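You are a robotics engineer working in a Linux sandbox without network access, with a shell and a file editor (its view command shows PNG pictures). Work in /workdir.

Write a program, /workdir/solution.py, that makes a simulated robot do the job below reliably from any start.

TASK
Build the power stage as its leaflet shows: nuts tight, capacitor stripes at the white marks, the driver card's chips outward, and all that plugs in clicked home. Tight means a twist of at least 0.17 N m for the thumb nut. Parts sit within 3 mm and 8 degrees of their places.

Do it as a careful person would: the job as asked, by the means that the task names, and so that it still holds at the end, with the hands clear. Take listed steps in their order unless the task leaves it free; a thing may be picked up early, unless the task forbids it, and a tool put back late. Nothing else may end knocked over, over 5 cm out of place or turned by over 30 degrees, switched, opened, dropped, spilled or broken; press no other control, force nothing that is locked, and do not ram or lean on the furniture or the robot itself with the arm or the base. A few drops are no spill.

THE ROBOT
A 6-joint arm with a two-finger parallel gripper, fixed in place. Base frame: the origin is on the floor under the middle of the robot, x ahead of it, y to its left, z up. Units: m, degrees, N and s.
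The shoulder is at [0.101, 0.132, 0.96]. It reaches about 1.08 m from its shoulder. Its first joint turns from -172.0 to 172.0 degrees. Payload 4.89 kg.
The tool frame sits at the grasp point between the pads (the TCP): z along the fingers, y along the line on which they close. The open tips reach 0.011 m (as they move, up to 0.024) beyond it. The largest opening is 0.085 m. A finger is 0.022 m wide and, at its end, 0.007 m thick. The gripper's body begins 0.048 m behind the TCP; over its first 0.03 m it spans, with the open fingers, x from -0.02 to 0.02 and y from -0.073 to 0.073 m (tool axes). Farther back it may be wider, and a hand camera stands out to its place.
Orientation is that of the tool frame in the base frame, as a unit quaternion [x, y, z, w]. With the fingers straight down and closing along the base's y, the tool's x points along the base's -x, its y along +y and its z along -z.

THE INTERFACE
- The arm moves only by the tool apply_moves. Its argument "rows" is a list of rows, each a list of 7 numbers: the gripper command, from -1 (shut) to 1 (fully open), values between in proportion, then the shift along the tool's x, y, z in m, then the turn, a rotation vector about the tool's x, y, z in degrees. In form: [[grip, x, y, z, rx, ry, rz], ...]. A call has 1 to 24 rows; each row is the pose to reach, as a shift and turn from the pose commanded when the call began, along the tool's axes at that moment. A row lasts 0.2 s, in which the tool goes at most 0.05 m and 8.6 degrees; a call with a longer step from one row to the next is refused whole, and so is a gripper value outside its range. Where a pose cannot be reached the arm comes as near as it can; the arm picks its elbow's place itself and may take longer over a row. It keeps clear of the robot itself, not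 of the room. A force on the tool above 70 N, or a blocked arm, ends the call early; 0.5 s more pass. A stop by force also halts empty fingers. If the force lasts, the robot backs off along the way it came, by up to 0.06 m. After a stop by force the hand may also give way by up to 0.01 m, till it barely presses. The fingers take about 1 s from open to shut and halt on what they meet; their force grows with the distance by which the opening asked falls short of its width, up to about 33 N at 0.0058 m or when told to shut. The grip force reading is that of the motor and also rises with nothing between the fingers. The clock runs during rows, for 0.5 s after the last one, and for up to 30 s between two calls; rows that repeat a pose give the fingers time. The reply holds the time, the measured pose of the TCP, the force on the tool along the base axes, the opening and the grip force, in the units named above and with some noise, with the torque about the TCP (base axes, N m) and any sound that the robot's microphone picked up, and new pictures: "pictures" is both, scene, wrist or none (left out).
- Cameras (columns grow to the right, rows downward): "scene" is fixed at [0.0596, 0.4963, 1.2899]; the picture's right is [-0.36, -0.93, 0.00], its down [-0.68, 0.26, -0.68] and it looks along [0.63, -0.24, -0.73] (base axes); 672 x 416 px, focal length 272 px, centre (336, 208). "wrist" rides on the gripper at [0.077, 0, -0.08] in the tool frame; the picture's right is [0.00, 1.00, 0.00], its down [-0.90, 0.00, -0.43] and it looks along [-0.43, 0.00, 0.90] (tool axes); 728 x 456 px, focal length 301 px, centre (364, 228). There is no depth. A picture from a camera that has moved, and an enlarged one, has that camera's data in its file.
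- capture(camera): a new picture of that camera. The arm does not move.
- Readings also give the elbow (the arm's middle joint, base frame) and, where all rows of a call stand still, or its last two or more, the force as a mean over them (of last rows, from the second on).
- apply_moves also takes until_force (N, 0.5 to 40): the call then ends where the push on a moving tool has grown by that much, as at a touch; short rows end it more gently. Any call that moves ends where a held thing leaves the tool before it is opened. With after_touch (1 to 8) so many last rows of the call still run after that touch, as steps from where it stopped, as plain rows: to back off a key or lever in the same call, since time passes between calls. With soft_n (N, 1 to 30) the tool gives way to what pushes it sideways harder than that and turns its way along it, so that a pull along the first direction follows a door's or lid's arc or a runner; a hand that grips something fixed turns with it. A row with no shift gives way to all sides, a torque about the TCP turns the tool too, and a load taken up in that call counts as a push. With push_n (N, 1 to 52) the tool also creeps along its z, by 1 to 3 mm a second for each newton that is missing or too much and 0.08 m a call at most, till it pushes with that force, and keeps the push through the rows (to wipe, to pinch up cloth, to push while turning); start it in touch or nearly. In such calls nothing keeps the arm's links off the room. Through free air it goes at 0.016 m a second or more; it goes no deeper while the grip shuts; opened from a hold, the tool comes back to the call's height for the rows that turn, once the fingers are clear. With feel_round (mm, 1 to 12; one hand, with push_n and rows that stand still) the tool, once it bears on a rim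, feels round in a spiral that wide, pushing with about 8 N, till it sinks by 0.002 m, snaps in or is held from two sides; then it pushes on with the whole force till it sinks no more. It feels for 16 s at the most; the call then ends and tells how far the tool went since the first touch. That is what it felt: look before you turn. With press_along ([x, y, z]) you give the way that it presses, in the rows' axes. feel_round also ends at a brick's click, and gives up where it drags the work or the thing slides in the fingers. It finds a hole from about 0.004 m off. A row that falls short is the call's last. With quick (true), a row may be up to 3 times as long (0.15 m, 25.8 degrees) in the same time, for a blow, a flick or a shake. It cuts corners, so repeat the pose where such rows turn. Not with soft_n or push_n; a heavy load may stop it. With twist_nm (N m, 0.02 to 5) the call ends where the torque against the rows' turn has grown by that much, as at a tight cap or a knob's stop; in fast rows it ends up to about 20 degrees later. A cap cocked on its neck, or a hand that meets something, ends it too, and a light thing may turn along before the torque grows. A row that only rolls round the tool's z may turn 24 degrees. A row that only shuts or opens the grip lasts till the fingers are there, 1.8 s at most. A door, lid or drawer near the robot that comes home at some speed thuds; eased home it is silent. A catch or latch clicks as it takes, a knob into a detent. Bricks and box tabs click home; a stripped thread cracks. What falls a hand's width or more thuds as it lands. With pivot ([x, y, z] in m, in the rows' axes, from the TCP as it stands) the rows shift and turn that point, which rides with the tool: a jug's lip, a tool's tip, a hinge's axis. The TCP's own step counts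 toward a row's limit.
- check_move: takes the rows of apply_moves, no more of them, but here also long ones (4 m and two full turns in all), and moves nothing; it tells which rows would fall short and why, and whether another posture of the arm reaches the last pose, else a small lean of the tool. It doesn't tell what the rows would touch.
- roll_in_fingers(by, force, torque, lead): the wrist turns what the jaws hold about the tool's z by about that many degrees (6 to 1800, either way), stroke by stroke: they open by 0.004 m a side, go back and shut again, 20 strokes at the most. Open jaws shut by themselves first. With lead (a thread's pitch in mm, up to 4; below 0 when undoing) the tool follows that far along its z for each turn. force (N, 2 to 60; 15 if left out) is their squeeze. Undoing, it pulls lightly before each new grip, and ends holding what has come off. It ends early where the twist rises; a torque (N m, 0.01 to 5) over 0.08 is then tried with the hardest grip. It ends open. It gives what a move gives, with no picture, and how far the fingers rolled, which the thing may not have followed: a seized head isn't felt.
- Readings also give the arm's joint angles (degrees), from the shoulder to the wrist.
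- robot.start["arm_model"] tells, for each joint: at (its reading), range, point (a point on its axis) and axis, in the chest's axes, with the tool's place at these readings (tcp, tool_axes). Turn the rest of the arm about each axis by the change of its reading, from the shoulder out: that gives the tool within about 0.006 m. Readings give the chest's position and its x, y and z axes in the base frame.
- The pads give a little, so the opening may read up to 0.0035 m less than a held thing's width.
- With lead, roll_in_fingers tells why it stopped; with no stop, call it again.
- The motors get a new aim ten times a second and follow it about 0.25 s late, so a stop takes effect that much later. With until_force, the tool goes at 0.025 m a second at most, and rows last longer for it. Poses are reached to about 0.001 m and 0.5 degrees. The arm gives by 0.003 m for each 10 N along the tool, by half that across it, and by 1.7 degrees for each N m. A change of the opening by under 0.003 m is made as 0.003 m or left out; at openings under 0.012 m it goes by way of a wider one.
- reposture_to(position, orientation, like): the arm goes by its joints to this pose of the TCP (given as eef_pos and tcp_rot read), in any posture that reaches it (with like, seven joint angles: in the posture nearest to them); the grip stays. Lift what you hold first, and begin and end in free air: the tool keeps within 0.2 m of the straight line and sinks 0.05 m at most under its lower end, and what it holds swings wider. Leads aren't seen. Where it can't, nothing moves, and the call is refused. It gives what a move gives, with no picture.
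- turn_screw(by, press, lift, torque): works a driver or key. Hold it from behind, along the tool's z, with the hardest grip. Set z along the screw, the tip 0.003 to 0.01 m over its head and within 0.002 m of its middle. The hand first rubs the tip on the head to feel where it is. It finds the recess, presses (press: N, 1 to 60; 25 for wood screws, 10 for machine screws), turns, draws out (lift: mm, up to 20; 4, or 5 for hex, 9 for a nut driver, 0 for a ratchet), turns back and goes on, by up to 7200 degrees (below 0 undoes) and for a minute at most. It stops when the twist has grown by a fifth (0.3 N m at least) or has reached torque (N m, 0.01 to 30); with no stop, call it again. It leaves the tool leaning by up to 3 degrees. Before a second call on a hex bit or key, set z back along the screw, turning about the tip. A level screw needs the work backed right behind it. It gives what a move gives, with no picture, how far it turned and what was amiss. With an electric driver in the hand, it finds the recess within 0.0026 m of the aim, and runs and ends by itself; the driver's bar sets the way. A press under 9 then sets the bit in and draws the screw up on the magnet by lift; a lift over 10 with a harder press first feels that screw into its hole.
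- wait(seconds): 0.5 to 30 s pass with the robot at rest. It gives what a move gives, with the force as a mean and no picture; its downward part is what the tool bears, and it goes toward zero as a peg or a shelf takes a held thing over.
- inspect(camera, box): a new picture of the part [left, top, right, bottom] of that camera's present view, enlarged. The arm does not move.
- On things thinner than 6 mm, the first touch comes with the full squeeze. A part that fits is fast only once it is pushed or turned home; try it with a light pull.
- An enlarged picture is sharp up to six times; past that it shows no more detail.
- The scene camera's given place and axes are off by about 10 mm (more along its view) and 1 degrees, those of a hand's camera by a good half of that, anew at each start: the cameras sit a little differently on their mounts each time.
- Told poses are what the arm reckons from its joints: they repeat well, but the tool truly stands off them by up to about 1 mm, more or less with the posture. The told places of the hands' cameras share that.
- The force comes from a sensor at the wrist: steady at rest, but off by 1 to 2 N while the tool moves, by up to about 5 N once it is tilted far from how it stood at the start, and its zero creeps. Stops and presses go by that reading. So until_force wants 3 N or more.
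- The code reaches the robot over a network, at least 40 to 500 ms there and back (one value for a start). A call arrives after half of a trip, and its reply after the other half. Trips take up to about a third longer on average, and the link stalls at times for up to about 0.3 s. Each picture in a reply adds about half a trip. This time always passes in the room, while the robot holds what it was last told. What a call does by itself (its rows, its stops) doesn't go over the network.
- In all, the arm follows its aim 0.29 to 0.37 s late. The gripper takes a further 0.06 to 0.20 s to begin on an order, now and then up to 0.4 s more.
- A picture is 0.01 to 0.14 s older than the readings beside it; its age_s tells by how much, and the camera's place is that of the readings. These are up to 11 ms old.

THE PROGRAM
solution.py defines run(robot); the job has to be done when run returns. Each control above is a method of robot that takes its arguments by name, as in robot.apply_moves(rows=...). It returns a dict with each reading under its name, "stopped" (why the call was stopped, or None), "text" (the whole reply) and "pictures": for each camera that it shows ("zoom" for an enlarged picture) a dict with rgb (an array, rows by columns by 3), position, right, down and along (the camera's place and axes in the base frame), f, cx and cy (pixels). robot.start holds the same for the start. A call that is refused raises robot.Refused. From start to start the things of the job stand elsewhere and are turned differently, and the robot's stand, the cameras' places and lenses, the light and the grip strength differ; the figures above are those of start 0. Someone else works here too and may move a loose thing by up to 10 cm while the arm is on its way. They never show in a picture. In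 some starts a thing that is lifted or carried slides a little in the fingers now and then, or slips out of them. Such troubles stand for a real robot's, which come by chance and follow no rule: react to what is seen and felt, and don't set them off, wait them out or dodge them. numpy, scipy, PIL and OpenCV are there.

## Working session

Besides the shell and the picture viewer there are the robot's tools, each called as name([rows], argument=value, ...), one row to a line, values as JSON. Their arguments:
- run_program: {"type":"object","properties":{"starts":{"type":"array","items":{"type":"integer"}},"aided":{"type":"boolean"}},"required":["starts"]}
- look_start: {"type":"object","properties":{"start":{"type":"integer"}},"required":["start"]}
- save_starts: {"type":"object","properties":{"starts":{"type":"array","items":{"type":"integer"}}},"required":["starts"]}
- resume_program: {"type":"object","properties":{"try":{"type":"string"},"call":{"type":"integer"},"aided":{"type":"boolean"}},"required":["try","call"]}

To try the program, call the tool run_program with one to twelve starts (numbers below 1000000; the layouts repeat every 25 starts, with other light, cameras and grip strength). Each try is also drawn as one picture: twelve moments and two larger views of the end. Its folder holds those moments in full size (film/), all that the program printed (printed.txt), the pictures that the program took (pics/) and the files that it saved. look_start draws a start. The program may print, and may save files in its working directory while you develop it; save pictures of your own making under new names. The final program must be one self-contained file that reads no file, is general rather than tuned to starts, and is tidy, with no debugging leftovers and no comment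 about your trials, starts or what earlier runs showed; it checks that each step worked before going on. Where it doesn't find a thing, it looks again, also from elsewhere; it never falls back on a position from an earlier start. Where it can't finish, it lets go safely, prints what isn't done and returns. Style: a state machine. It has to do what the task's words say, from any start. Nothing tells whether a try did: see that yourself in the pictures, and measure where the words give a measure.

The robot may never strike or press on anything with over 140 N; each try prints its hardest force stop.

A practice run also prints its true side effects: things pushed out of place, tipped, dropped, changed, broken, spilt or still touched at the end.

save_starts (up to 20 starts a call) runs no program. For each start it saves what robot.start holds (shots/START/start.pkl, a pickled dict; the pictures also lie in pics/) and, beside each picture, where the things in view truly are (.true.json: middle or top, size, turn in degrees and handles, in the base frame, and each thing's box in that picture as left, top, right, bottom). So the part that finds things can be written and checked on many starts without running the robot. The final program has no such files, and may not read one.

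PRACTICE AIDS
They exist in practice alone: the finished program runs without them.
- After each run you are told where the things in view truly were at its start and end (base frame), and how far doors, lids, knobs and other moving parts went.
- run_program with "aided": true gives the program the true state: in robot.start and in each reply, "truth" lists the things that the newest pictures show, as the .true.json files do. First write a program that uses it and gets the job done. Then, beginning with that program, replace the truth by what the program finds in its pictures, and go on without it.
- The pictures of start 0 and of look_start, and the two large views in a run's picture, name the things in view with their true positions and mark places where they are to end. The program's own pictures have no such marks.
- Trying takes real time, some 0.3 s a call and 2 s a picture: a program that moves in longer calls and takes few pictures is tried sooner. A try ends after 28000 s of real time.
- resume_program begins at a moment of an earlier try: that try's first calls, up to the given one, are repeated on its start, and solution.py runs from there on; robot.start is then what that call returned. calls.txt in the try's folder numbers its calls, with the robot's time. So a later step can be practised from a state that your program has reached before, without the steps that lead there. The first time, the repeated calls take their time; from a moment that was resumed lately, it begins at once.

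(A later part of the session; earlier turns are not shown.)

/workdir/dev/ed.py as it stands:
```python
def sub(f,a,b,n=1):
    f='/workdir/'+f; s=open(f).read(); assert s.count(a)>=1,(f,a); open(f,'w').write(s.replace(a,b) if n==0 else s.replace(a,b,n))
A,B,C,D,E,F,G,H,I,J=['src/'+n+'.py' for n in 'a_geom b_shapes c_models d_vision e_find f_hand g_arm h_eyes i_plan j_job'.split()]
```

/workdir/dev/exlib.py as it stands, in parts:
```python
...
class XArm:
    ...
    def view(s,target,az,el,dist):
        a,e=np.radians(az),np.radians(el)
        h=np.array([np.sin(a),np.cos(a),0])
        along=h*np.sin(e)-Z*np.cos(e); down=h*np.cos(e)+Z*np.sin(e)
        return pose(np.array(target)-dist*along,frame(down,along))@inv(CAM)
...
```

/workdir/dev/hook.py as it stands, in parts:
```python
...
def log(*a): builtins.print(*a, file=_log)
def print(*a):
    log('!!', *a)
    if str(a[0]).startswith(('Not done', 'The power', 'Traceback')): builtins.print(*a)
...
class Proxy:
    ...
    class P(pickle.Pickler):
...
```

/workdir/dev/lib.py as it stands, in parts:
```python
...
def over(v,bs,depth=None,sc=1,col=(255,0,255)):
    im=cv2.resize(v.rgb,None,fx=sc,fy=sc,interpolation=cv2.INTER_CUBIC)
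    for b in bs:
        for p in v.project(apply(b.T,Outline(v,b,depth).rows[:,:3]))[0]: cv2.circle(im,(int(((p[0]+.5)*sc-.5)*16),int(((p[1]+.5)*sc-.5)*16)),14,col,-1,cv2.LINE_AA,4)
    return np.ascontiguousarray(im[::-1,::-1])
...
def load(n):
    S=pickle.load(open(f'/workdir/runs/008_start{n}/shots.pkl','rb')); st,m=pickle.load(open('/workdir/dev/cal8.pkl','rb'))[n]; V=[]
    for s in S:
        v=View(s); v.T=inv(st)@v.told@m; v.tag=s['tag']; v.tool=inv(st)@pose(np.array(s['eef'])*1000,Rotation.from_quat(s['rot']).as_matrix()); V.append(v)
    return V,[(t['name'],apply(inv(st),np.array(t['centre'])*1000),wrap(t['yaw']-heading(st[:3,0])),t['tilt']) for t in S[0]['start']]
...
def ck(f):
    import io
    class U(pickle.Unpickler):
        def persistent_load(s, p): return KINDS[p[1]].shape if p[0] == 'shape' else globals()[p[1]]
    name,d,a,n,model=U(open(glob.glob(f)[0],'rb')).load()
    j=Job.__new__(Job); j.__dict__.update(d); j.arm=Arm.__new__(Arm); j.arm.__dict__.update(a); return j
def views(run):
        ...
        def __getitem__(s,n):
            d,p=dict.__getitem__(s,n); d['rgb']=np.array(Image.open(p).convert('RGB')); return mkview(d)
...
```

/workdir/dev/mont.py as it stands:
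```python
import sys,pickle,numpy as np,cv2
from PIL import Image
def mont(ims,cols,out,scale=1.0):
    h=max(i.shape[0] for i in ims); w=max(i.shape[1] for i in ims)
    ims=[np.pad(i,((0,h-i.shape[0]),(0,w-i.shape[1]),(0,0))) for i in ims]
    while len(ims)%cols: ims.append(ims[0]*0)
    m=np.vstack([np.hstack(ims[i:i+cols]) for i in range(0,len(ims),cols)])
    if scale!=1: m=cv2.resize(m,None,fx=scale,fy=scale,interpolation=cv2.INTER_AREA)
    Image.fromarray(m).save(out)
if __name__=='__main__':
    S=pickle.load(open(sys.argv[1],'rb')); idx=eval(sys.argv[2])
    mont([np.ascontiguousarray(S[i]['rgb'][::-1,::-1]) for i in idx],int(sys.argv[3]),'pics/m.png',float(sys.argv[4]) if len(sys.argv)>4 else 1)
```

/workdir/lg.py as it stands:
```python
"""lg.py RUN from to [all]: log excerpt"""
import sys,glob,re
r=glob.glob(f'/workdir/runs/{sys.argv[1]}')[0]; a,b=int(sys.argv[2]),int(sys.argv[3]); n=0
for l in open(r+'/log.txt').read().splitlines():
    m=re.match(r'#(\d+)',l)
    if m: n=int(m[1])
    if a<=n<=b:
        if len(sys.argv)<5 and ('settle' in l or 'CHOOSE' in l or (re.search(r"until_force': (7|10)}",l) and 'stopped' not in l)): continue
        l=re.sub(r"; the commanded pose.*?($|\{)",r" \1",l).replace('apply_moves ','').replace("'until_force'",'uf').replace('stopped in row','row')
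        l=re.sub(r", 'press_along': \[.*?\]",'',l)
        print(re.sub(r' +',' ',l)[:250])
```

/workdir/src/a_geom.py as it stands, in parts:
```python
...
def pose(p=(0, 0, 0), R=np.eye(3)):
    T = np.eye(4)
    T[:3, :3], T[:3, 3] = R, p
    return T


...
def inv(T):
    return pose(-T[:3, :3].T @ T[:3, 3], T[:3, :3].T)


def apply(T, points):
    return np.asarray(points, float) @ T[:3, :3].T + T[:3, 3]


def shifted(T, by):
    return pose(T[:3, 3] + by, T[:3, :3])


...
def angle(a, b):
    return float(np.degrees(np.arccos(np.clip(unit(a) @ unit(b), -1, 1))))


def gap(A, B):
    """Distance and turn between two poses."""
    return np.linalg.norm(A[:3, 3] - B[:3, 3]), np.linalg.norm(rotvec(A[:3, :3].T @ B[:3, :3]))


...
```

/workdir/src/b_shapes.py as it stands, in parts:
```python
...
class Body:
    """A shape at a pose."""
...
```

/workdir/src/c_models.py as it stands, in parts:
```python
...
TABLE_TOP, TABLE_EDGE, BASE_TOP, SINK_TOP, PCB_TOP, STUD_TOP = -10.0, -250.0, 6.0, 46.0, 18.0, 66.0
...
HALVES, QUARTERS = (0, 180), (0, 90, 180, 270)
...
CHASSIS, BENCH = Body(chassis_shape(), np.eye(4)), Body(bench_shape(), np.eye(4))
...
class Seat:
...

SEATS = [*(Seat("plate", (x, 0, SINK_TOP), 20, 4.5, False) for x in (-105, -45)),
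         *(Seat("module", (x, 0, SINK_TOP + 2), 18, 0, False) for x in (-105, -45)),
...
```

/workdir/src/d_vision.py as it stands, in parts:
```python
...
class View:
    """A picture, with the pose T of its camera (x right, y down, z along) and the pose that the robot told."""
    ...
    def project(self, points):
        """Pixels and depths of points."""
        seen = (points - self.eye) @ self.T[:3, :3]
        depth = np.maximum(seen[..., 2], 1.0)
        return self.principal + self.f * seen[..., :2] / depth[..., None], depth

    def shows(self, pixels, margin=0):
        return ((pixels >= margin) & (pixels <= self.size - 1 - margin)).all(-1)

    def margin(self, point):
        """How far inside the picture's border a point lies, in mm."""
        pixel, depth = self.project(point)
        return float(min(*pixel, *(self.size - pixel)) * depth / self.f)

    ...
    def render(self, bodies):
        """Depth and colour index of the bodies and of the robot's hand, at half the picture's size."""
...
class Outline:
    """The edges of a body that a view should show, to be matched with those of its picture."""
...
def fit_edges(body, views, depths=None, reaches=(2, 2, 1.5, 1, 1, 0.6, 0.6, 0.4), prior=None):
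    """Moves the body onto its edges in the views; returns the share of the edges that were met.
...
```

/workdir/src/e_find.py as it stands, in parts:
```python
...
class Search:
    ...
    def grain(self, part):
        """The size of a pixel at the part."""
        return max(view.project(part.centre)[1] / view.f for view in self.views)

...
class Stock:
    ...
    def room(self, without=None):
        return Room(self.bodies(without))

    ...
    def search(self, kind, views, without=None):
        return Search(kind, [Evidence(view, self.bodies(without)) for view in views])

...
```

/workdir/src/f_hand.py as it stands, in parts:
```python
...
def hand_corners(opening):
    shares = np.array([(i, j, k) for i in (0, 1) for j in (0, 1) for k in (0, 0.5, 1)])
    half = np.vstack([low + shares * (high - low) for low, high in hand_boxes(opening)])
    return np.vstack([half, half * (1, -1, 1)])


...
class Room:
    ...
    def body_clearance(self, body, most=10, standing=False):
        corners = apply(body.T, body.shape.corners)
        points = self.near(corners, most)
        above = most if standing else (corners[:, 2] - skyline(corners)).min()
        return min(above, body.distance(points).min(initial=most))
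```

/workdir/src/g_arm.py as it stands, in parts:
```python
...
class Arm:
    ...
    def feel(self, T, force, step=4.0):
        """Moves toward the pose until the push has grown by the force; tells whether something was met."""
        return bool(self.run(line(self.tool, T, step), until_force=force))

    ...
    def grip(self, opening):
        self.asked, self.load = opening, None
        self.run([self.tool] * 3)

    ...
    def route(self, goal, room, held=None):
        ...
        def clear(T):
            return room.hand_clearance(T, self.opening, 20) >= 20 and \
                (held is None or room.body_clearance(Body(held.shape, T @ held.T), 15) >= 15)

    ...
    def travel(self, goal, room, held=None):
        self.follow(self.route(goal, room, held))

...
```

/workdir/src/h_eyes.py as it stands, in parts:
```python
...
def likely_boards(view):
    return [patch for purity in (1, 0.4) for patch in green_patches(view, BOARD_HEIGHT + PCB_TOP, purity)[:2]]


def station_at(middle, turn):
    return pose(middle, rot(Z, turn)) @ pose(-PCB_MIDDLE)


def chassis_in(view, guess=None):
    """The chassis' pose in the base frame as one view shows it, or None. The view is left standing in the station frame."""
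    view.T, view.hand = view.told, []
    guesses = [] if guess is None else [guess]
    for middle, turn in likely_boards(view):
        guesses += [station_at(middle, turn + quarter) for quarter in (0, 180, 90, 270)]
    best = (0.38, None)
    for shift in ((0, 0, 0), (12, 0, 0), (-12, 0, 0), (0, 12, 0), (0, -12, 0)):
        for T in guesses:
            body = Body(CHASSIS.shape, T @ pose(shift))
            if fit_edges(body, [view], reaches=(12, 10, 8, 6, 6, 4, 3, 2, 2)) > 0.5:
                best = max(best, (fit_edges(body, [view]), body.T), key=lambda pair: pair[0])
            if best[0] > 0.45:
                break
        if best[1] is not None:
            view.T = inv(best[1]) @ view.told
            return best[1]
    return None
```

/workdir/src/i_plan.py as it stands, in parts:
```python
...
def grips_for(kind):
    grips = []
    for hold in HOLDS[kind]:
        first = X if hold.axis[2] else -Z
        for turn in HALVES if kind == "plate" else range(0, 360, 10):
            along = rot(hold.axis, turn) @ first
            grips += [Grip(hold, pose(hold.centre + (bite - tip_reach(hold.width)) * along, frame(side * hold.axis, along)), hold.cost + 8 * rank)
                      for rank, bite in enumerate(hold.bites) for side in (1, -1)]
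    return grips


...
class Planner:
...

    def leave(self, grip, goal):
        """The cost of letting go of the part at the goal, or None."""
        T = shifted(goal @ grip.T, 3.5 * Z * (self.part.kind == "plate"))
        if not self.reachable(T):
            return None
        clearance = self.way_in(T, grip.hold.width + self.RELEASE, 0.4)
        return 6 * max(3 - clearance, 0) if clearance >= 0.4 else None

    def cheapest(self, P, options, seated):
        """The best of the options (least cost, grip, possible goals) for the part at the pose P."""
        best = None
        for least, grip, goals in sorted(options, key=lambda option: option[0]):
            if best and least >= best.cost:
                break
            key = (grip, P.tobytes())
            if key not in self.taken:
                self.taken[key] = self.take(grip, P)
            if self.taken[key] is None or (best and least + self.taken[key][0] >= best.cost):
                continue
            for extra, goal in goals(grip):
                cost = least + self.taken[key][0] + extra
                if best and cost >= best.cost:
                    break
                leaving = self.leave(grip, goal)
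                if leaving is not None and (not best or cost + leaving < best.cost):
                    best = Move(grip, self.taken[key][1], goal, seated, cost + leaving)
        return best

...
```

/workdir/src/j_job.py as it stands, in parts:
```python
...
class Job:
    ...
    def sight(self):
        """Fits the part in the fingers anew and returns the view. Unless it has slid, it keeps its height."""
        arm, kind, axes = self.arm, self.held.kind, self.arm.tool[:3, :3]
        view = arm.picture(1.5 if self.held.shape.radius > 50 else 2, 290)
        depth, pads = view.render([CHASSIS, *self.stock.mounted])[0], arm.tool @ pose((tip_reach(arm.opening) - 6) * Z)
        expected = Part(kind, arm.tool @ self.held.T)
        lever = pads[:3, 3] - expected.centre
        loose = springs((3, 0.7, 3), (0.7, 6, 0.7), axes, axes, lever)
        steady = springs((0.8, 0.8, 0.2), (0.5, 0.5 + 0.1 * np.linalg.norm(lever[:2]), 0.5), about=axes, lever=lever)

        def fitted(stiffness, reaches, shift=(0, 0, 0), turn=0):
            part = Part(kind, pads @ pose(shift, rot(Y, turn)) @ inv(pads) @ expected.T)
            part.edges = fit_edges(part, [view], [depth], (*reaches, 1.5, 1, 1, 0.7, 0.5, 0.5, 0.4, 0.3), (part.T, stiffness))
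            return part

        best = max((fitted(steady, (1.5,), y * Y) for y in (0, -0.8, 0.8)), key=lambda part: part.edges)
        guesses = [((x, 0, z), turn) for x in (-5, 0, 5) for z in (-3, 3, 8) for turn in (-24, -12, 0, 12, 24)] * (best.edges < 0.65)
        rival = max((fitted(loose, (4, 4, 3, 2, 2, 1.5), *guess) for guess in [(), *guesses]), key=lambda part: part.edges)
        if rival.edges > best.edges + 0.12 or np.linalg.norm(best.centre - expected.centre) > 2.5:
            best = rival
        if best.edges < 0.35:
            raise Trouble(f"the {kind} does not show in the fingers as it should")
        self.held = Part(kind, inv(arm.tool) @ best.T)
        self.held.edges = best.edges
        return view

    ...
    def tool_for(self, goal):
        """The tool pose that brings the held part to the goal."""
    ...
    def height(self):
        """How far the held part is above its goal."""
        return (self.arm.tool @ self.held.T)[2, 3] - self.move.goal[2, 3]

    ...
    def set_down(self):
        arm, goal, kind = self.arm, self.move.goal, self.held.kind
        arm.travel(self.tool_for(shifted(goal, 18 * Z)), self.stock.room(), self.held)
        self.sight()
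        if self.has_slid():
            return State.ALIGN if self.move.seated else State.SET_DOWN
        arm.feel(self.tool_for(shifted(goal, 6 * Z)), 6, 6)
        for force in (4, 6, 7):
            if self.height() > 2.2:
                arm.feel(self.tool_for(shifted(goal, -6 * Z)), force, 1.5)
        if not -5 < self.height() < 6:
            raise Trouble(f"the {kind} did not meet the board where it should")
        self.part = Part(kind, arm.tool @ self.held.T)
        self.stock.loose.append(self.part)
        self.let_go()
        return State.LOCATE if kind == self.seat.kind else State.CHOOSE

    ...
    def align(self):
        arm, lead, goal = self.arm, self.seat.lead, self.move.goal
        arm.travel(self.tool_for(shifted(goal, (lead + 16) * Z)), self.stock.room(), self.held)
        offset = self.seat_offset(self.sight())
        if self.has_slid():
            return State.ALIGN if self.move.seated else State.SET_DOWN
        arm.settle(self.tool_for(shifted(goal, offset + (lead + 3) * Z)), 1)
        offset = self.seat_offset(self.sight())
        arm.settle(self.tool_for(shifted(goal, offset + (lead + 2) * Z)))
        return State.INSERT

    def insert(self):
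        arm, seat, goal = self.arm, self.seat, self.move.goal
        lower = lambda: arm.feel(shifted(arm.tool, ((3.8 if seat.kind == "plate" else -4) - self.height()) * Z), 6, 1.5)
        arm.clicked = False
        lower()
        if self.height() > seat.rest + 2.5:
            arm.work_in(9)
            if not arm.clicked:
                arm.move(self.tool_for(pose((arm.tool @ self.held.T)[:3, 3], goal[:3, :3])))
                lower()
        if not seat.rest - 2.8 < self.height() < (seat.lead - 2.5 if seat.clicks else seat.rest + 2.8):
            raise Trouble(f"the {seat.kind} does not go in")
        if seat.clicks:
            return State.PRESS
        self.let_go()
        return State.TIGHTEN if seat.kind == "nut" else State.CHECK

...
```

View /workdir/pics/m.png

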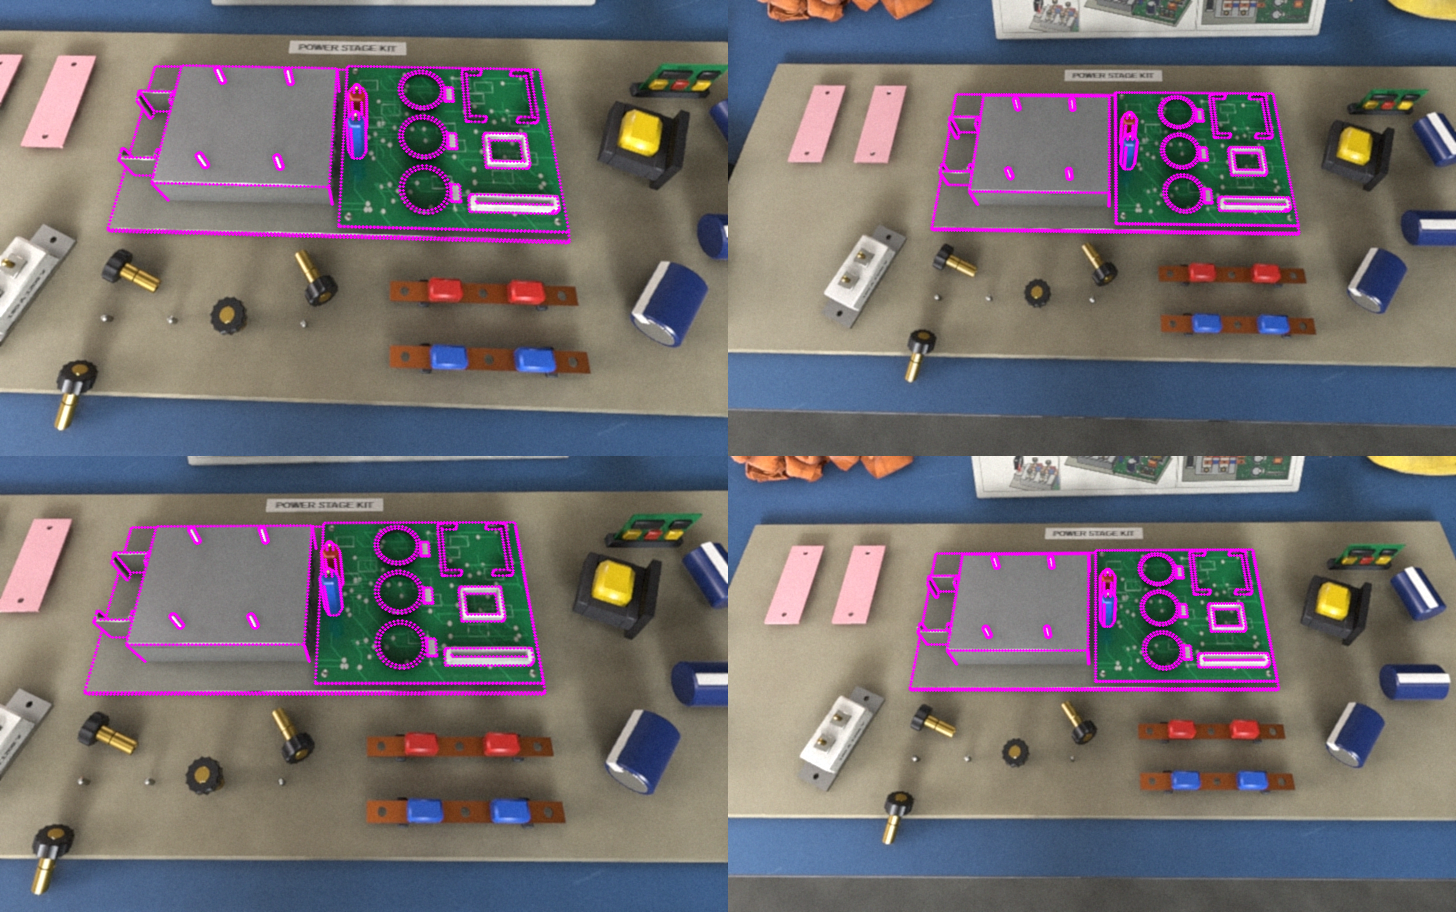

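```bash
cd /workdir; nproc; cat > dev/t_fb2.py <<'E'
exec(open('/workdir/dev/lib.py').read())
import json
from multiprocessing import Pool
def pic(p):
    d=json.load(open(p[:-4]+'.json')); d['rgb']=np.array(Image.open(p).convert('RGB')); return d
def one(run):
    j=ck(sorted(glob.glob(run+'/ck*.pkl'))[0]); st=j.arm.station; out=[]
    for p in sorted(glob.glob(run+'/pics/*_zoom.png'))[:4]:
        v=View(pic(p)); v.hand=[]
        true=v.told@inv(j.arm.mount)@inv(v.told)@st
        good,bad=[],[]
        for mid,turn in likely_boards(v)[:2]:
          for q in QUARTERS:
           for sh in ((0,0,0),(12,0,0),(0,-12,0)):
            b=Body(CHASSIS.shape,station_at(mid,turn+q)@pose(sh)); e=fit_edges(b,[v],reaches=(12, 10, 8, 6, 6, 4, 3, 2, 2)); e2=fit_edges(b,[v]); e3=fit_edges(b,[v],reaches=(1.2,))
            g=gap(b.T,true); (good if g[0]<3 and g[1]<1.5 else bad).append((round(e,2),round(e2,2),round(e3,2)))
        out.append(f"{min(good,default=None)} {len(good)} / {max(bad,key=lambda t:t[2],default=None)}")
    return os.path.basename(run)+' '+' | '.join(out)
with Pool(4) as P:
    for r in P.imap(one,sorted(glob.glob('/workdir/runs/022_*'))): print(r)
E
time python3 dev/t_fb2.py
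```

```text
2
022_start10 (0.85, 0.37, 0.71) 6 / (0.44, 0.15, 0.31) | (0.81, 0.35, 0.64) 6 / (0.37, 0.17, 0.3) | (0.85, 0.43, 0.71) 6 / (0.5, 0.26, 0.41) | (0.89, 0.59, 0.84) 3 / (0.57, 0.2, 0.44)
022_start11 (0.89, 0.5, 0.8) 6 / (0.49, 0.18, 0.37) | (0.55, 0.29, 0.64) 4 / (0.53, 0.2, 0.46) | (0.93, 0.6, 0.84) 6 / (0.6, 0.25, 0.48) | (0.9, 0.59, 0.83) 6 / (0.52, 0.25, 0.42)
022_start12 (0.91, 0.63, 0.87) 6 / (0.4, 0.26, 0.45) | (0.84, 0.7, 0.88) 2 / (0.62, 0.23, 0.47) | (0.96, 0.6, 0.89) 6 / (0.62, 0.26, 0.52) | (0.9, 0.62, 0.85) 6 / (0.55, 0.26, 0.44)
022_start13 (0.89, 0.34, 0.75) 6 / (0.46, 0.22, 0.41) | (0.87, 0.31, 0.7) 6 / (0.47, 0.18, 0.37) | (0.67, 0.36, 0.75) 6 / (0.51, 0.2, 0.39) | (0.88, 0.32, 0.7) 6 / (0.44, 0.15, 0.32)
022_start14 (0.91, 0.51, 0.87) 5 / (0.58, 0.27, 0.51) | (0.87, 0.57, 0.84) 1 / (0.59, 0.28, 0.47) | (0.9, 0.55, 0.83) 6 / (0.62, 0.26, 0.49) | (0.89, 0.46, 0.77) 6 / (0.56, 0.23, 0.43)
022_start15 (0.88, 0.58, 0.81) 6 / (0.55, 0.29, 0.44) | (0.92, 0.75, 0.89) 2 / (0.63, 0.24, 0.5) | (0.67, 0.37, 0.7) 3 / (0.65, 0.28, 0.51) | (0.85, 0.75, 0.91) 6 / (0.54, 0.27, 0.45)
022_start2 (0.89, 0.52, 0.85) 6 / (0.52, 0.2, 0.38) | (0.89, 0.66, 0.85) 1 / (0.5, 0.27, 0.45) | (0.91, 0.61, 0.84) 3 / (0.57, 0.24, 0.46) | (0.9, 0.56, 0.82) 6 / (0.53, 0.23, 0.43)
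022_start3 (0.9, 0.5, 0.82) 5 / (0.66, 0.29, 0.52) | (0.95, 0.71, 0.92) 3 / (0.62, 0.21, 0.49) | (0.91, 0.62, 0.85) 2 / (0.64, 0.32, 0.59) | (0.74, 0.62, 0.86) 6 / (0.56, 0.25, 0.45)
022_start5 (0.93, 0.69, 0.9) 6 / (0.47, 0.26, 0.4) | (0.96, 0.76, 0.92) 3 / (0.62, 0.23, 0.48) | (0.95, 0.76, 0.9) 3 / (0.62, 0.26, 0.52) | (0.83, 0.75, 0.91) 6 / (0.56, 0.27, 0.45)
022_start7 (0.88, 0.51, 0.84) 6 / (0.51, 0.19, 0.38) | (0.61, 0.62, 0.83) 3 / (0.58, 0.2, 0.43) | (0.79, 0.54, 0.84) 3 / (0.59, 0.23, 0.48) | (0.89, 0.56, 0.83) 6 / (0.5, 0.24, 0.42)
022_start8 (0.89, 0.46, 0.81) 6 / (0.48, 0.2, 0.38) | (0.93, 0.73, 0.89) 2 / (0.62, 0.22, 0.46) | (0.89, 0.62, 0.84) 2 / (0.58, 0.25, 0.5) | (0.91, 0.59, 0.87) 6 / (0.54, 0.22, 0.44)
022_start9 (0.91, 0.6, 0.86) 6 / (0.52, 0.25, 0.42) | (0.88, 0.64, 0.84) 1 / (0.57, 0.33, 0.5) | (0.9, 0.58, 0.84) 3 / (0.59, 0.25, 0.48) | (0.91, 0.62, 0.85) 6 / (0.54, 0.23, 0.43)
real	5m4.818s
user	9m55.613s
sys	0m3.760s
```

```bash
cd /workdir; python3 - <<'E'
exec(open('/workdir/dev/ed.py').read())
sub(H,'''    best = (0.38, None)
''','''    best = (0.55, None)
''')
sub(H,'''            if fit_edges(body, [view], reaches=(12, 10, 8, 6, 6, 4, 3, 2, 2)) > 0.5:
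                best = max(best, (fit_edges(body, [view]), body.T), key=lambda pair: pair[0])
            if best[0] > 0.45:
                break
''','''            if fit_edges(body, [view], reaches=(12, 10, 8, 6, 6, 4, 3, 2, 2)) > 0.5:
                fit_edges(body, [view])
                met = fit_edges(Body(body.shape, body.T), [view], reaches=(1.4 * view.grain(body.centre),))
                best = max(best, (met, body.T), key=lambda pair: pair[0])
            if best[0] > 0.68:
                break
''')
sub(D,'''    def shows(self, pixels, margin=0):''','''    def grain(self, point):
        """The size of a pixel at the point."""
        return float(self.project(point)[1] / self.f)

    def shows(self, pixels, margin=0):''')
sub(D,'''        pixel, depth = self.project(point)
        return float(min(*pixel, *(self.size - pixel)) * depth / self.f)''','''        pixel = self.project(point)[0]
        return min(*pixel, *(self.size - pixel)) * self.grain(point)''')
sub(E,'''        """The size of a pixel at the part."""
        return max(view.project(part.centre)[1] / view.f for view in self.views)''','''        return max(view.grain(part.centre) for view in self.views)''')
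# plates
sub(I,'for turn in HALVES if kind == "plate" else range(0, 360, 10):','for turn in (-20, -10, 0, 10, 20, 160, 170, 180, 190, 200) if kind == "plate" else range(0, 360, 10):')
sub(I,'''    def leave(self, grip, goal):
        """The cost of letting go of the part at the goal, or None."""
        T = shifted(goal @ grip.T, 3.5 * Z * (self.part.kind == "plate"))
''','''    def hovering(self, grip, goal):
        """The goal, raised as far as the fingertips reach below a thin part."""
        tips = apply(goal @ grip.T, hand_corners(grip.hold.width))[:, 2].min()
        return shifted(goal, max(Body(self.part.shape, goal).bottom + 0.8 - tips, 0) * Z) if self.part.kind == "plate" else goal

    def leave(self, grip, goal):
        """The cost of letting go of the part at the goal, or None."""
        T = goal @ grip.T
''')
sub(I,'''                leaving = self.leave(grip, goal)
''','''                goal = self.hovering(grip, goal)
                leaving = self.leave(grip, goal)
''')
sub(C,'Seat("plate", (x, 0, SINK_TOP), 20, 4.5, False)','Seat("plate", (x, 0, SINK_TOP), 19, 0.5, False)')
E
grep -n "relay" -A12 runs/023_start2/log.txt | grep -A14 "INSERT relay" | cut -c1-220 | head -50;  for r in runs/022_start{2,8,15,3,9}; do grep -A8 "INSERT relay" $r/log.txt | grep -E "#|height" | cut -c1-200; done | head -90
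```

```text
36:#55 t144 INSERT relay
37-   #56 apply_moves {'until_force': 4} p[143.69  -9.09  60.92] F[ 0.36 -0.49  1.  ] w27.9 stopped in row 5: F was asked; the commanded pose now lies on the row's line, as far along as the tool got 
38-   STEP 4 False 7.2 [142.2   -9.76  25.23] r[  -0.15   -0.39 -179.65] [0.08, -0.09, 0.0]
39-   #57 apply_moves {'until_force': 6} p[143.69  -9.09  60.52] F[ 0.28 -0.28  1.2 ] w27.9 stopped in row 4: F was asked; the commanded pose now lies on the row's line, as far along as the tool got 
40-   STEP 6 False 6.8 [142.2   -9.76  24.83] r[  -0.15   -0.39 -179.65] [0.07, -0.05, -0.01]
41-   #58 apply_moves {'until_force': 10} p[143.55  -9.37  58.72] F[ 0.28  0.   -1.  ] w27.9 stopped in row 6: F was asked; the commanded pose now lies on the row's line, as far along as the tool got 
42-   STEP 10 False 5.0 [142.06 -10.04  23.03] r[  -0.15   -0.39 -179.65] [0.07, -0.06, 0.0]
43-   #59 apply_moves {'until_force': 14} p[143.62  -9.16  58.02] F[-0.07 -0.35  0.  ] w27.9 stopped in row 8: F was asked; the commanded pose now lies on the row's line, as far along as the tool got 
44-   STEP 14 False 4.3 [142.13  -9.83  22.33] r[  -0.15   -0.39 -179.65] [0.03, -0.04, -0.01]
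45-   #60 apply_moves {'until_force': 20} p[143.69  -8.95  54.72] F[ 0.21 -0.35  1.2 ] w27.9 stopped in row 11: F was asked; the commanded pose now lies on the row's line, as far along as the tool got {'heard': 'snap'}
46-   STEP 20 True 1.0 [142.29  -9.58  19.03] r[   0.08   -0.29 -179.65] [0.03, 0.01, 0.01]
47-   let go at [142.29  -9.58  19.03] r[   0.08   -0.29 -179.65]
48:#62 t158 CHECK relay
49:   seen relay #63 ok d[-0.07  0.99  0.33] r0.1 e0.91 c2.66 a1.06
50:#63 t158 CHOOSE relay
#487 t1784 INSERT relay
   #488 apply_moves {'until_force': 6} p[143.63  -8.92  62.87] F[ 0.36 -1.63  0.3 ] w27.9 stopped in row 4: F was asked; the commanded pose now lies on the row's line, as far along as the tool got 
   #489 apply_moves {'push_n': 9, 'feel_round': 3} p[143.64 -10.05  60.77] F[0.78 0.07 1.6 ] w27.9 stopped in row 2: it sank and bears again, or is held from two sides; the commanded pose is now the m
   #491 apply_moves {'until_force': 6} p[143.56  -9.56  60.47] F[0.92 0.21 1.7 ] w27.9 stopped in row 5: F was asked; the commanded pose now lies on the row's line, as far along as the tool got 
   height 6.3
#491 t1794 RECOVER relay
   #493 apply_moves {'until_force': 25} p[143.49  -9.2   80.47] F[ 1.06 -0.49 -0.2 ] w27.9  
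#493 t1798 ALIGN relay
#500 t1808 INSERT relay
   #501 apply_moves {'until_force': 6} p[143.63  -9.35  60.87] F[ 0.64 -0.35  1.2 ] w27.9 stopped in row 7: F was asked; the commanded pose now lies on the row's line, as far along as the tool got 
   #502 apply_moves {'push_n': 9, 'feel_round': 3} p[143.78  -9.77  60.77] F[-0.28 -0.42  1.8 ] w27.9 stopped in row 2: it sank and bears again, or is held from two sides; the commanded pose is now th
   #504 apply_moves {'until_force': 6} p[143.42  -9.13  60.47] F[0.35 0.35 1.5 ] w27.9 stopped in row 5: F was asked; the commanded pose now lies on the row's line, as far along as the tool got 
   height 6.3
#504 t1821 RECOVER relay
   #506 apply_moves {'until_force': 25} p[143.35  -9.06  79.57] F[ 0.43 -0.71 -0.7 ] w27.9  
#506 t1824 ALIGN relay
#513 t1835 INSERT relay
   #514 apply_moves {'until_force': 6} p[143.63  -9.06  60.87] F[ 0.71 -0.56  0.8 ] w27.9 stopped in row 6: F was asked; the commanded pose now lies on the row's line, as far along as the tool got 
   #515 apply_moves {'push_n': 9, 'feel_round': 3} p[143.56  -9.84  60.67] F[0.35 0.07 1.5 ] w27.9 stopped in row 2: it sank and bears again, or is held from two sides; the commanded pose is now the m
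   #517 apply_moves {'until_force': 6} p[143.63  -9.2   60.77] F[0.64 0.35 1.4 ] w27.9 stopped in row 4: F was asked; the commanded pose now lies on the row's line, as far along as the tool got 
   height 6.6
#517 t1845 RECOVER relay
   #519 apply_moves {'until_force': 25} p[143.71  -9.42  80.27] F[ 0.71 -0.56 -0.4 ] w27.9  
#519 t1849 PUT_ASIDE relay
#546 t1912 INSERT relay
   #547 apply_moves {'until_force': 6} p[143.14  -9.28  62.47] F[ 0.14 -0.71  0.5 ] w27.9 stopped in row 4: F was asked; the commanded pose now lies on the row's line, as far along as the tool got 
   #548 apply_moves {'push_n': 9, 'feel_round': 3} p[143.21 -10.2   59.27] F[0.85 0.43 0.9 ] w27.9 stopped in row 2: it sank and bears again, or is held from two sides; the commanded pose is now the m
   #550 apply_moves {'until_force': 6} p[143.28  -9.28  59.47] F[0.71 0.28 0.6 ] w27.9 stopped in row 4: F was asked; the commanded pose now lies on the row's line, as far along as the tool got 
   height 5.5
#550 t1922 PRESS relay
   #551 apply_moves {'until_force': 28} p[143.35  -9.06  54.87] F[ 0.71 -0.28  2.9 ] w27.9 stopped in row 15: F was asked; the commanded pose now lies on the row's line, as far along as the tool got {
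#553 t1930 CHECK relay
#502 t1755 INSERT relay
   #503 apply_moves {'until_force': 6} p[143.88  -9.41  60.98] F[0.57 0.71 1.5 ] w27.9 stopped in row 7: F was asked; the commanded pose now lies on the row's line, as far along as the tool got 
   #504 apply_moves {'push_n': 9, 'feel_round': 3} p[143.59  -9.98  60.58] F[0.49 1.34 1.4 ] w27.9 stopped in row 2: it sank and bears again, or is held from two sides; the commanded pose is now the m
   #506 apply_moves {'until_force': 6} p[143.66  -9.2   60.68] F[0.78 0.92 0.8 ] w27.9 stopped in row 5: F was asked; the commanded pose now lies on the row's line, as far along as the tool got 
   height 6.0
#506 t1765 RECOVER relay
   #508 apply_moves {'until_force': 25} p[143.66  -9.2   80.38] F[ 1.06  0.78 -1.3 ] w27.9  
#508 t1768 ALIGN relay
#515 t1777 INSERT relay
   #516 apply_moves {'until_force': 6} p[143.8   -9.34  60.98] F[1.27 0.85 1.2 ] w27.9 stopped in row 7: F was asked; the commanded pose now lies on the row's line, as far along as the tool got 
   #517 apply_moves {'push_n': 9, 'feel_round': 3} p[143.52 -10.33  60.58] F[0.49 1.49 0.9 ] w27.9 stopped in row 2: it sank and bears again, or is held from two sides; the commanded pose is now the m
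   #519 apply_moves {'until_force': 6} p[143.73  -9.27  60.48] F[0.85 1.27 0.9 ] w27.9 stopped in row 5: F was asked; the commanded pose now lies on the row's line, as far along as the tool got 
   height 5.8
#519 t1786 RECOVER relay
   #521 apply_moves {'until_force': 25} p[143.59  -9.13  80.38] F[ 0.35  0.35 -1.2 ] w27.9  
#521 t1789 ALIGN relay
#528 t1798 INSERT relay
   #529 apply_moves {'until_force': 6} p[143.59  -9.13  60.78] F[1.13 0.85 0.1 ] w27.9 stopped in row 7: F was asked; the commanded pose now lies on the row's line, as far along as the tool got 
   #530 apply_moves {'push_n': 9, 'feel_round': 3} p[144.37  -8.91  59.48] F[-0.85 -0.71  0.3 ] w27.9 stopped in row 2: it sank and bears again, or is held from two sides; the commanded pose is now th
   #532 apply_moves {'until_force': 6} p[143.66  -9.2   59.08] F[ 1.2   1.49 -1.4 ] w27.9 stopped in row 4: F was asked; the commanded pose now lies on the row's line, as far along as the tool got 
   height 4.4
#532 t1810 PRESS relay
   #533 apply_moves {'until_force': 28} p[143.95  -9.2   54.88] F[-0.78 -2.76  2.5 ] w27.9 stopped in row 15: F was asked; the commanded pose now lies on the row's line, as far along as the tool got {
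#535 t1817 CHECK relay
#512 t1818 INSERT relay
   #513 apply_moves {'until_force': 6} p[142.81 -10.75  64.79] F[ 0.28 -0.99 -2.  ] w28.1 stopped in row 3: F was asked; the commanded pose now lies on the row's line, as far along as the tool got 
   #514 apply_moves {'push_n': 9, 'feel_round': 3} p[142.73 -11.95  61.19] F[ 0.21  1.48 -0.1 ] w28.1 stopped in row 2: it sank and bears again, or is held from two sides; the commanded pose is now th
   #516 apply_moves {'until_force': 6} p[142.59 -11.24  61.49] F[ 0.78  1.91 -0.1 ] w28.1 stopped in row 4: F was asked; the commanded pose now lies on the row's line, as far along as the tool got 
   height 6.6
#516 t1828 RECOVER relay
   #518 apply_moves {'until_force': 25} p[142.73 -10.96  81.49] F[ 0.78  0.35 -1.4 ] w28.1  
#518 t1832 ALIGN relay
#525 t1842 INSERT relay
   #526 apply_moves {'until_force': 6} p[142.24  -9.61  64.99] F[ 0.78  0.49 -0.8 ] w28.1 stopped in row 3: F was asked; the commanded pose now lies on the row's line, as far along as the tool got 
   #527 apply_moves {'push_n': 9, 'feel_round': 3} p[142.38 -12.02  62.79] F[0.43 1.7  0.9 ] w28.1 stopped in row 2: it sank and bears again, or is held from two sides; the commanded pose is now the m
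   #529 apply_moves {'until_force': 6} p[142.66 -11.17  62.19] F[0.43 1.13 0.9 ] w28.1 stopped in row 5: F was asked; the commanded pose now lies on the row's line, as far along as the tool got 
   height 7.3
#529 t1852 RECOVER relay
   #531 apply_moves {'until_force': 25} p[142.52 -11.03  81.89] F[ 0.14  0.42 -1.2 ] w28.1  
#531 t1855 ALIGN relay
#538 t1865 INSERT relay
   #539 apply_moves {'until_force': 6} p[142.38 -10.46  64.49] F[ 0.71  0.14 -0.6 ] w28.1 stopped in row 3: F was asked; the commanded pose now lies on the row's line, as far along as the tool got 
   #540 apply_moves {'push_n': 9, 'feel_round': 3} p[142.8  -11.31  62.49] F[-0.14  1.41  1.  ] w28.1 stopped in row 2: it sank and bears again, or is held from two sides; the commanded pose is now th
   #542 apply_moves {'until_force': 6} p[142.81 -10.89  62.29] F[0.28 1.56 0.4 ] w28.1 stopped in row 5: F was asked; the commanded pose now lies on the row's line, as far along as the tool got 
   height 7.4
#542 t1875 RECOVER relay
   #544 apply_moves {'until_force': 25} p[142.73 -11.38  82.09] F[ 0.21  0.78 -1.6 ] w28.1  
#544 t1879 PUT_ASIDE relay
#571 t1941 INSERT relay
   #572 apply_moves {'until_force': 6} p[143.09  -9.19  60.79] F[0.78 0.64 0.8 ] w28.1 stopped in row 8: F was asked; the commanded pose now lies on the row's line, as far along as the tool got 
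   #573 apply_moves {'push_n': 9, 'feel_round': 3} p[142.74 -10.11  60.29] F[0.36 1.63 0.5 ] w28.1 stopped in row 2: it sank and bears again, or is held from two sides; the commanded pose is now the m
   #575 apply_moves {'until_force': 6} p[143.02  -9.54  60.39] F[0.21 0.92 0.8 ] w28.1 stopped in row 5: F was asked; the commanded pose now lies on the row's line, as far along as the tool got 
   height 5.3
#575 t1952 PRESS relay
   #576 apply_moves {'until_force': 28} p[143.09  -9.47  54.69] F[0.21 0.21 2.9 ] w28.1 stopped in row 15: F was asked; the commanded pose now lies on the row's line, as far along as the tool got {'he
#578 t1960 CHECK relay
#539 t1789 INSERT relay
   #540 apply_moves {'until_force': 6} p[143.26 -10.67  64.96] F[-0.42  0.99  1.2 ] w28.0 stopped in row 7: F was asked; the commanded pose now lies on the row's line, as far along as the tool got 
```

```bash
cd /workdir; cat dev/t_sight.py; for r in runs/022_* runs/023_* runs/024_*; do grep -H "sight #" $r/log.txt; done | awk '{print}' | python3 -c "
import sys,re
L=[]
for l in sys.stdin:
    m=re.search(r'runs/(\S+)/log.txt:\s+sight #(\d+) moved \[(.*?)\] r\[(.*?)\] e([\d.]+)',l)
    d=[float(x) for x in m[3].split()]; r=[float(x) for x in m[4].split()]; e=float(m[5])
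    L.append(e)
    if max(map(abs,d))>2.5 or max(map(abs,r))>5 or e<0.6: print(m[1],m[2],d,r,e)
import numpy as np; print(len(L),np.percentile(L,[1,5,10,25,50]))
"
```

```text
exec(open('/workdir/dev/lib.py').read())
import re
from multiprocessing import Pool
def one(run):
    V=views(run); L=open(f'/workdir/runs/{run}/log.txt').read().splitlines(); out=[]
    for i,l in enumerate(L):
        m=re.match(r'#(\d+) t\d+ (ALIGN|SET_DOWN) (.*)',l)
        if not m or 'sight' not in L[i+1]: continue
        n=int(re.search(r'#(\d+)',L[i+1])[1]); j=ck(f'/workdir/runs/{run}/ck{int(m[1]):04d}.pkl'); v=V[n]
        if j.held is None: continue
        class A:
            tool=v.tool; opening=dict.__getitem__(V,n)[0]['w']
            def picture(s,*a): return v
        j.arm=A(); before=j.held.T.copy()
        try: j.sight(); d=apply(j.held.T,j.held.shape.middle)-apply(before,j.held.shape.middle); r=rotvec(j.held.T[:3,:3]@before[:3,:3].T)
        except Trouble: out.append(f'{m[3]} {n} trouble'); continue
        out.append(f"{m[3]:12s} {m[2][0]}{n} new {d.round(1)} r{r[1]:.1f} e{j.held.edges:.2f} | {L[i+1].split('moved')[1]}")
    return run+'\n'+'\n'.join(re.sub(' +',' ',o) for o in out)
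print('\n'.join(Pool(4).map(one,sys.argv[1:])))
022_start15 100 [0.69, -0.24, 2.74] [0.11, 0.15, -0.23] 0.76
022_start15 362 [0.08, -1.36, 5.25] [-0.33, 21.69, 0.51] 0.63
022_start3 435 [0.51, 0.34, 13.96] [-0.04, -0.06, -0.11] 0.85
022_start3 534 [0.39, 0.21, 4.1] [-0.04, 0.07, 0.06] 0.87
022_start5 77 [0.44, -1.08, 3.9] [-0.19, -0.4, 0.04] 0.77
022_start5 102 [-1.25, -1.12, 3.55] [-0.26, 0.02, 0.02] 0.8
022_start7 316 [0.15, -0.24, 0.2] [0.02, -0.33, -0.01] 0.59
450 [0.62  0.69  0.719 0.77  0.83 ]grep: runs/024_start7/log.txt: No such file or directory
```

```bash
cd /workdir; python3 - <<'E'
exec(open('/workdir/dev/ed.py').read())
sub(J,'''        guesses = [((x, 0, z), turn) for x in (-5, 0, 5) for z in (-3, 3, 8) for turn in (-24, -12, 0, 12, 24)] * (best.edges < 0.65)
''','''        downs = [-R[2] * (1, 0, 1) for R in (axes, self.part.T[:3, :3] @ self.held.T[:3, :3].T)]
        downs = downs[:1 + (angle(*downs) > 15)] * (best.edges < 0.78)
        guesses = [(far * down, turn) for down in downs for far in (-5, 0, 5, 10, 15, 20, 25) for turn in (0, -12, 12, -24, 24)]
''')
sub(J,'''        lower = lambda: arm.feel(shifted(arm.tool, ((3.8 if seat.kind == "plate" else -4) - self.height()) * Z), 6, 1.5)
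        arm.clicked = False
        lower()
        if self.height() > seat.rest + 2.5:
''','''        lower = lambda: arm.feel(shifted(arm.tool, -(self.height() + 4 * (seat.kind != "plate")) * Z), 6, 1.5)
        arm.clicked = False
        lower()
        if self.height() > (seat.lead - 1.5 if seat.clicks else seat.rest + 2.5):
''')
sub(J,'(seat.lead - 2.5 if seat.clicks else seat.rest + 2.8)','(seat.lead + 0.3 if seat.clicks else seat.rest + 2.8)')
sub(J,'arm.travel(self.tool_for(shifted(goal, 18 * Z)), self.stock.room(), self.held)','arm.travel(self.tool_for(shifted(goal, 30 * Z)), self.stock.room(), self.held)')
sub(J,'arm.travel(self.tool_for(shifted(goal, (lead + 16) * Z)), self.stock.room(), self.held)','arm.travel(self.tool_for(shifted(goal, (lead + 25) * Z)), self.stock.room(), self.held)')
sub(G,'room.body_clearance(Body(held.shape, T @ held.T), 15) >= 15)','room.body_clearance(Body(held.shape, T @ held.T), 27) >= 27)')
E
time python3 dev/t_sight.py 022_start15 022_start3 022_start7 022_start5 > /tmp/o.txt; python3 - <<'E'
import re
for l in open('/tmp/o.txt'):
    m=re.search(r'new \[(.*?)\] r(\S+) e(\S+)',l)
    if not m: print(l.strip()); continue
    d=[float(x) for x in m[1].split()]
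    if max(map(abs,d))>1.5 or abs(float(m[2]))>4 or float(m[3])<0.65: print(l.strip())
E
```

```text
022_start15
module A100 new [ 0.7 -0.2 2.7] r0.1 e0.76 | [ 0.69 -0.24 2.74] r[ 0.11 0.15 -0.23] e0.76
capacitor S365 new [-1.1 0. -1.3] r-0.1 e0.61 | [-1.09 0.05 -1.26] r[ 0.01 -0.11 0.14] e0.61
fan A657 new [-0.3 0.5 -0.1] r0.2 e0.64 | [-0.33 0.54 -0.05] r[-0.05 0.19 0.11] e0.64
022_start3
plate A56 new [-1.9 0.1 6.1] r-7.7 e0.88 | [-0.79 0.21 1.77] r[ 0.02 -3.53 -0.25] e0.81
nut A171 new [-0.4 0.6 -0. ] r0.0 e0.63 | [-0.36 0.65 -0.02] r[-0.12 0.01 0. ] e0.63
nut A206 new [-3.6 -0.8 3. ] r0.2 e0.86 | [-0.37 -0.72 -0.44] r[-0.01 0.01 -0.01] e0.70
red bar A311 new [-0.1 0.3 2.2] r0.0 e0.93 | [-0.12 0.27 2.23] r[-0.35 0.02 0.28] e0.93
relay A534 new [0.4 0.2 3.9] r-0.6 e0.87 | [0.39 0.21 4.1 ] r[-0.04 0.07 0.06] e0.87
022_start7
plate A56 new [ 2.1 0.1 -0.6] r-1.2 e0.81 | [ 2.23 0.12 -0.99] r[-0.09 -1.03 -0.15] e0.80
capacitor S316 new [ 0.1 -0.2 0.2] r-0.3 e0.59 | [ 0.15 -0.24 0.2 ] r[ 0.02 -0.33 -0.01] e0.59
022_start5
module A77 new [ 0.3 -1.1 3.9] r-0.1 e0.77 | [ 0.44 -1.08 3.9 ] r[-0.19 -0.4 0.04] e0.77
module A102 new [-1.2 -1.1 3.3] r0.2 e0.80 | [-1.25 -1.12 3.55] r[-0.26 0.02 0.02] e0.80
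nut A193 new [-3.2 -0.4 2.9] r-2.4 e0.93 | [-0.05 -0.25 -0.07] r[ 0. -0.05 0. ] e0.77
blue bar S302 new [-0. -1.8 -0.5] r-0.0 e0.82 | [-0. -1.84 -0.48] r[ 0.34 -0.04 0.24] e0.82
relay S465 new [-0.7 -1.2 -1.7] r-0.1 e0.87 | [-0.73 -1.22 -1.73] r[-0.04 -0.1 -0.02] e0.87
transformer A535 new [-0.4 -0.5 2.2] r-0.1 e0.91 | [-0.54 -0.48 2.39] r[ 0.13 -0.11 -0.05] e0.89
real	1m7.949s
user	2m2.971s
sys	0m2.553s
```

```bash
cd /workdir; python3 lg.py 022_start3 203 216 | cut -c1-170; echo; python3 lg.py 022_start5 190 203 | cut -c1-170; echo;  python3 lg.py 022_start3 53 64 | cut -c1-170; grep -n "capacitor S" /tmp/o.txt | head -8; python3 lg.py 022_start15 356 364 | cut -c1-170
```

```text
#203 t766 ALIGN nut
 sight #206 moved [-0.37 -0.72 -0.44] r[-0.01 0.01 -0.01] e0.70
 offset [-0.53 -0.37 -0.1 ]
 sight #208 moved [-0.09 -0.38 -0.1 ] r[0.01 0.02 0.02] e0.73
 offset [-0.6 -0.44 -0.09]
#211 t782 INSERT nut
 #212 {uf: 6} p[-58.74 -44.74 106.36] F[-0.56 3.25 0.8 ] w24.1 row 11: F was asked 
 let go at [-45.74 -40.59 58.24] r[-0.26 0.14 14.54]
#214 t788 TIGHTEN nut
 seen nut #216 ok d[ 0.17 0.1 -0.45] r0.1 e0.92 c2.43 a1.18
 #218 roll_in_fingers {'by': 720, 'force': 25, 'torque': 0.24, 'lead': 0.7} p[-44.45 -40.94 110.86] F[-0.63 1.06 0.3 ] w37.4 {'fingers rolled': 720.0, 'strokes': 6}
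 #220 roll_in_fingers {'by': 720, 'force': 25, 'torque': 0.24, 'lead': 0.7} p[-44.73 -41.08 109.36] F[-1.41 0.43 0.2 ] w37.4 {'fingers rolled': 720.0, 'strokes': 6}
 #222 roll_in_fingers {'by': 720, 'force': 25, 'torque': 0.24, 'lead': 0.7} p[-44.59 -41.51 109.66] F[-0.21 0.07 0.8 ] w37.4 {'fingers rolled': 720.0, 'strokes': 6}
 #224 roll_in_fingers {'by': 720, 'force': 25, 'torque': 0.24, 'lead': 0.7} p[-44.03 -40.52 111.96] F[ 0.14 -0. 0.3 ] w37.1 the twist at the wrist rose to the torque aske

#190 t738 ALIGN nut
 sight #193 moved [-0.05 -0.25 -0.07] r[ 0. -0.05 0. ] e0.77
 offset [-0.72 -0.79 -0.31]
 sight #195 moved [-0.07 -0.08 -0.12] r[ 0. -0.04 -0. ] e0.79
 offset [-0.64 -0.47 -0.23]
#198 t755 INSERT nut
 #199 {uf: 6} p[-33.12 -49.28 102.13] F[ 3.18 -1.91 2.4 ] w24.8 row 8: F was asked 
 let go at [-45.92 -41.09 58.63] r[ -0.1 0.36 -44.91]
#201 t760 TIGHTEN nut
 seen nut #203 ok d[ 0.39 0.03 -0.3 ] r0.2 e0.94 c2.32 a1.17
 #205 roll_in_fingers {'by': 720, 'force': 25, 'torque': 0.24, 'lead': 0.7} p[-45.49 -40.43 112.13] F[ 0.35 -1.2 -0.4 ] w37.5 {'fingers rolled': 720.0, 'strokes': 6}
 #207 roll_in_fingers {'by': 720, 'force': 25, 'torque': 0.24, 'lead': 0.7} p[-45.77 -40.43 111.43] F[ 0.71 -0.99 -0.4 ] w37.5 {'fingers rolled': 720.0, 'strokes': 6}
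 #209 roll_in_fingers {'by': 720, 'force': 25, 'torque': 0.24, 'lead': 0.7} p[-45.42 -40.78 110.53] F[ 0.78 -0.64 -0.1 ] w37.5 {'fingers rolled': 720.0, 'strokes': 6}
 #211 roll_in_fingers {'by': 720, 'force': 25, 'torque': 0.24, 'lead': 0.7} p[-44.99 -39.65 111.73] F[ 1.06 -1.06 0.2 ] w37.5 the twist at the wrist rose to the torque as

#53 t123 ALIGN plate
 sight #56 moved [-0.79 0.21 1.77] r[ 0.02 -3.53 -0.25] e0.81
 offset [ 0.17 0.02 -0.07]
 sight #58 moved [-0.19 0.34 -0.01] r[ 0.05 -0.2 -0.1 ] e0.85
 offset [-0.02 0.18 0.05]
#61 t138 INSERT plate
 #62 {uf: 6} p[-44.37 11.95 70.16] F[-0.5 -0.64 0.3 ] w38.1 
 let go at [-44.8 -0.63 49.83] r[-0.17 -0.08 0.32]
#64 t144 CHECK plate
 seen plate #65 ok d[ 0.6 -0.14 0.2 ] r0.3 e1.00 c2.96 a4.61
12:capacitor S304 new [ 0.3 -0.2 0. ] r0.0 e0.92 | [ 0.3 -0.17 0.04] r[0.27 0.05 0.16] e0.92
13:capacitor S321 new [ 0.3 -0.6 0.5] r-0.1 e0.82 | [ 0.3 -0.6 0.5] r[-0.14 -0.08 0.31] e0.82
15:capacitor S365 new [-1.1 0. -1.3] r-0.1 e0.61 | [-1.09 0.05 -1.26] r[ 0.01 -0.11 0.14] e0.61
16:capacitor S388 new [ 0.5 -0. 0.8] r-0.3 e0.74 | [ 0.51 -0.02 0.8 ] r[ 0.08 -0.29 0.14] e0.74
18:capacitor S430 new [ 0.3 -0.5 0.7] r-0.3 e0.89 | [ 0.31 -0.55 0.66] r[ 0.16 -0.28 -0.05] e0.89
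43:capacitor S357 new [-1.3 -0.1 -0.2] r0.1 e0.73 | [-1.28 -0.15 -0.23] r[-0.13 0.1 -0.13] e0.73
44:capacitor S374 new [-0.4 0.1 -0.6] r-0.1 e0.76 | [-0.37 0.12 -0.59] r[ 0.05 -0.14 0.27] e0.76
46:capacitor S416 new [0.5 0.2 0.8] r0.1 e0.91 | [0.45 0.21 0.82] r[-0.05 0.07 -0.26] e0.91
#360 t1465 SET_DOWN capacitor
 #361 {} p[274.04 -65.01 61.79] F[5.38 2.11 6.5 ] w33.4 
 sight #362 moved [ 0.08 -1.36 5.25] r[-0.33 21.69 0.51] e0.63
#362 t1470 SET_DOWN capacitor
 sight #365 moved [-1.09 0.05 -1.26] r[ 0.01 -0.11 0.14] e0.61
 #366 {uf: 6} p[296.65 -78.62 65.19] F[-1.48 1.2 0. ] w33.4 row 2: F was asked 
 #367 {uf: 4} p[296.72 -78.55 65.19] F[-1.62 1.49 -0.1 ] w33.4 row 3: F was asked 
 #368 {uf: 6} p[296.87 -78.55 65.19] F[-1.7 0.85 -0.1 ] w33.4 row 3: F was asked 
 #369 {uf: 7} p[296.8 -78.48 65.19] F[-1.84 0.85 -0.2 ] w33.4 row 4: F was asked 
!! SET_DOWN: the capacitor did not meet the board where it should
```

```bash
cd /workdir; cat > dev/t_s2.py <<'E'
exec(open('/workdir/dev/lib.py').read())
ims=[]
for a in sys.argv[1:]:
    run,c,n=a.split(':'); n=int(n)
    V=views(run); j=ck(f'/workdir/runs/{run}/ck{int(c):04d}.pkl'); v=V[n]
    class A:
        tool=v.tool; opening=dict.__getitem__(V,n)[0]['w']
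        def picture(s,*a): return v
    j.arm=A(); before=j.held.T.copy(); j.sight(); depth=v.render([CHASSIS,*j.stock.mounted])[0]
    row=[]
    for T in (before,j.held.T):
        b=Body(j.held.shape,v.tool@T); print(a,len(Outline(v,b,depth).rows),fit_edges(Body(b.shape,b.T),[v],[depth],(0.5,)))
        im=over(v,[b],depth); row.append(im[:, 164:564])
    ims.append(np.vstack(row))
Image.fromarray(np.hstack(ims)).save('/workdir/pics/m.png')
E
python3 dev/t_s2.py 022_start3:203:206 022_start5:190:193 022_start3:53:56 022_start15:360:362
```

```text
022_start3:203:206 85 0.43278947472572327
022_start3:203:206 83 0.8585318922996521
022_start5:190:193 94 0.7069612145423889
022_start5:190:193 98 0.9416946172714233
022_start3:53:56 199 0.47622573375701904
022_start3:53:56 199 0.5611106753349304
022_start15:360:362 231 0.15566226840019226
022_start15:360:362 237 0.7617639303207397
```

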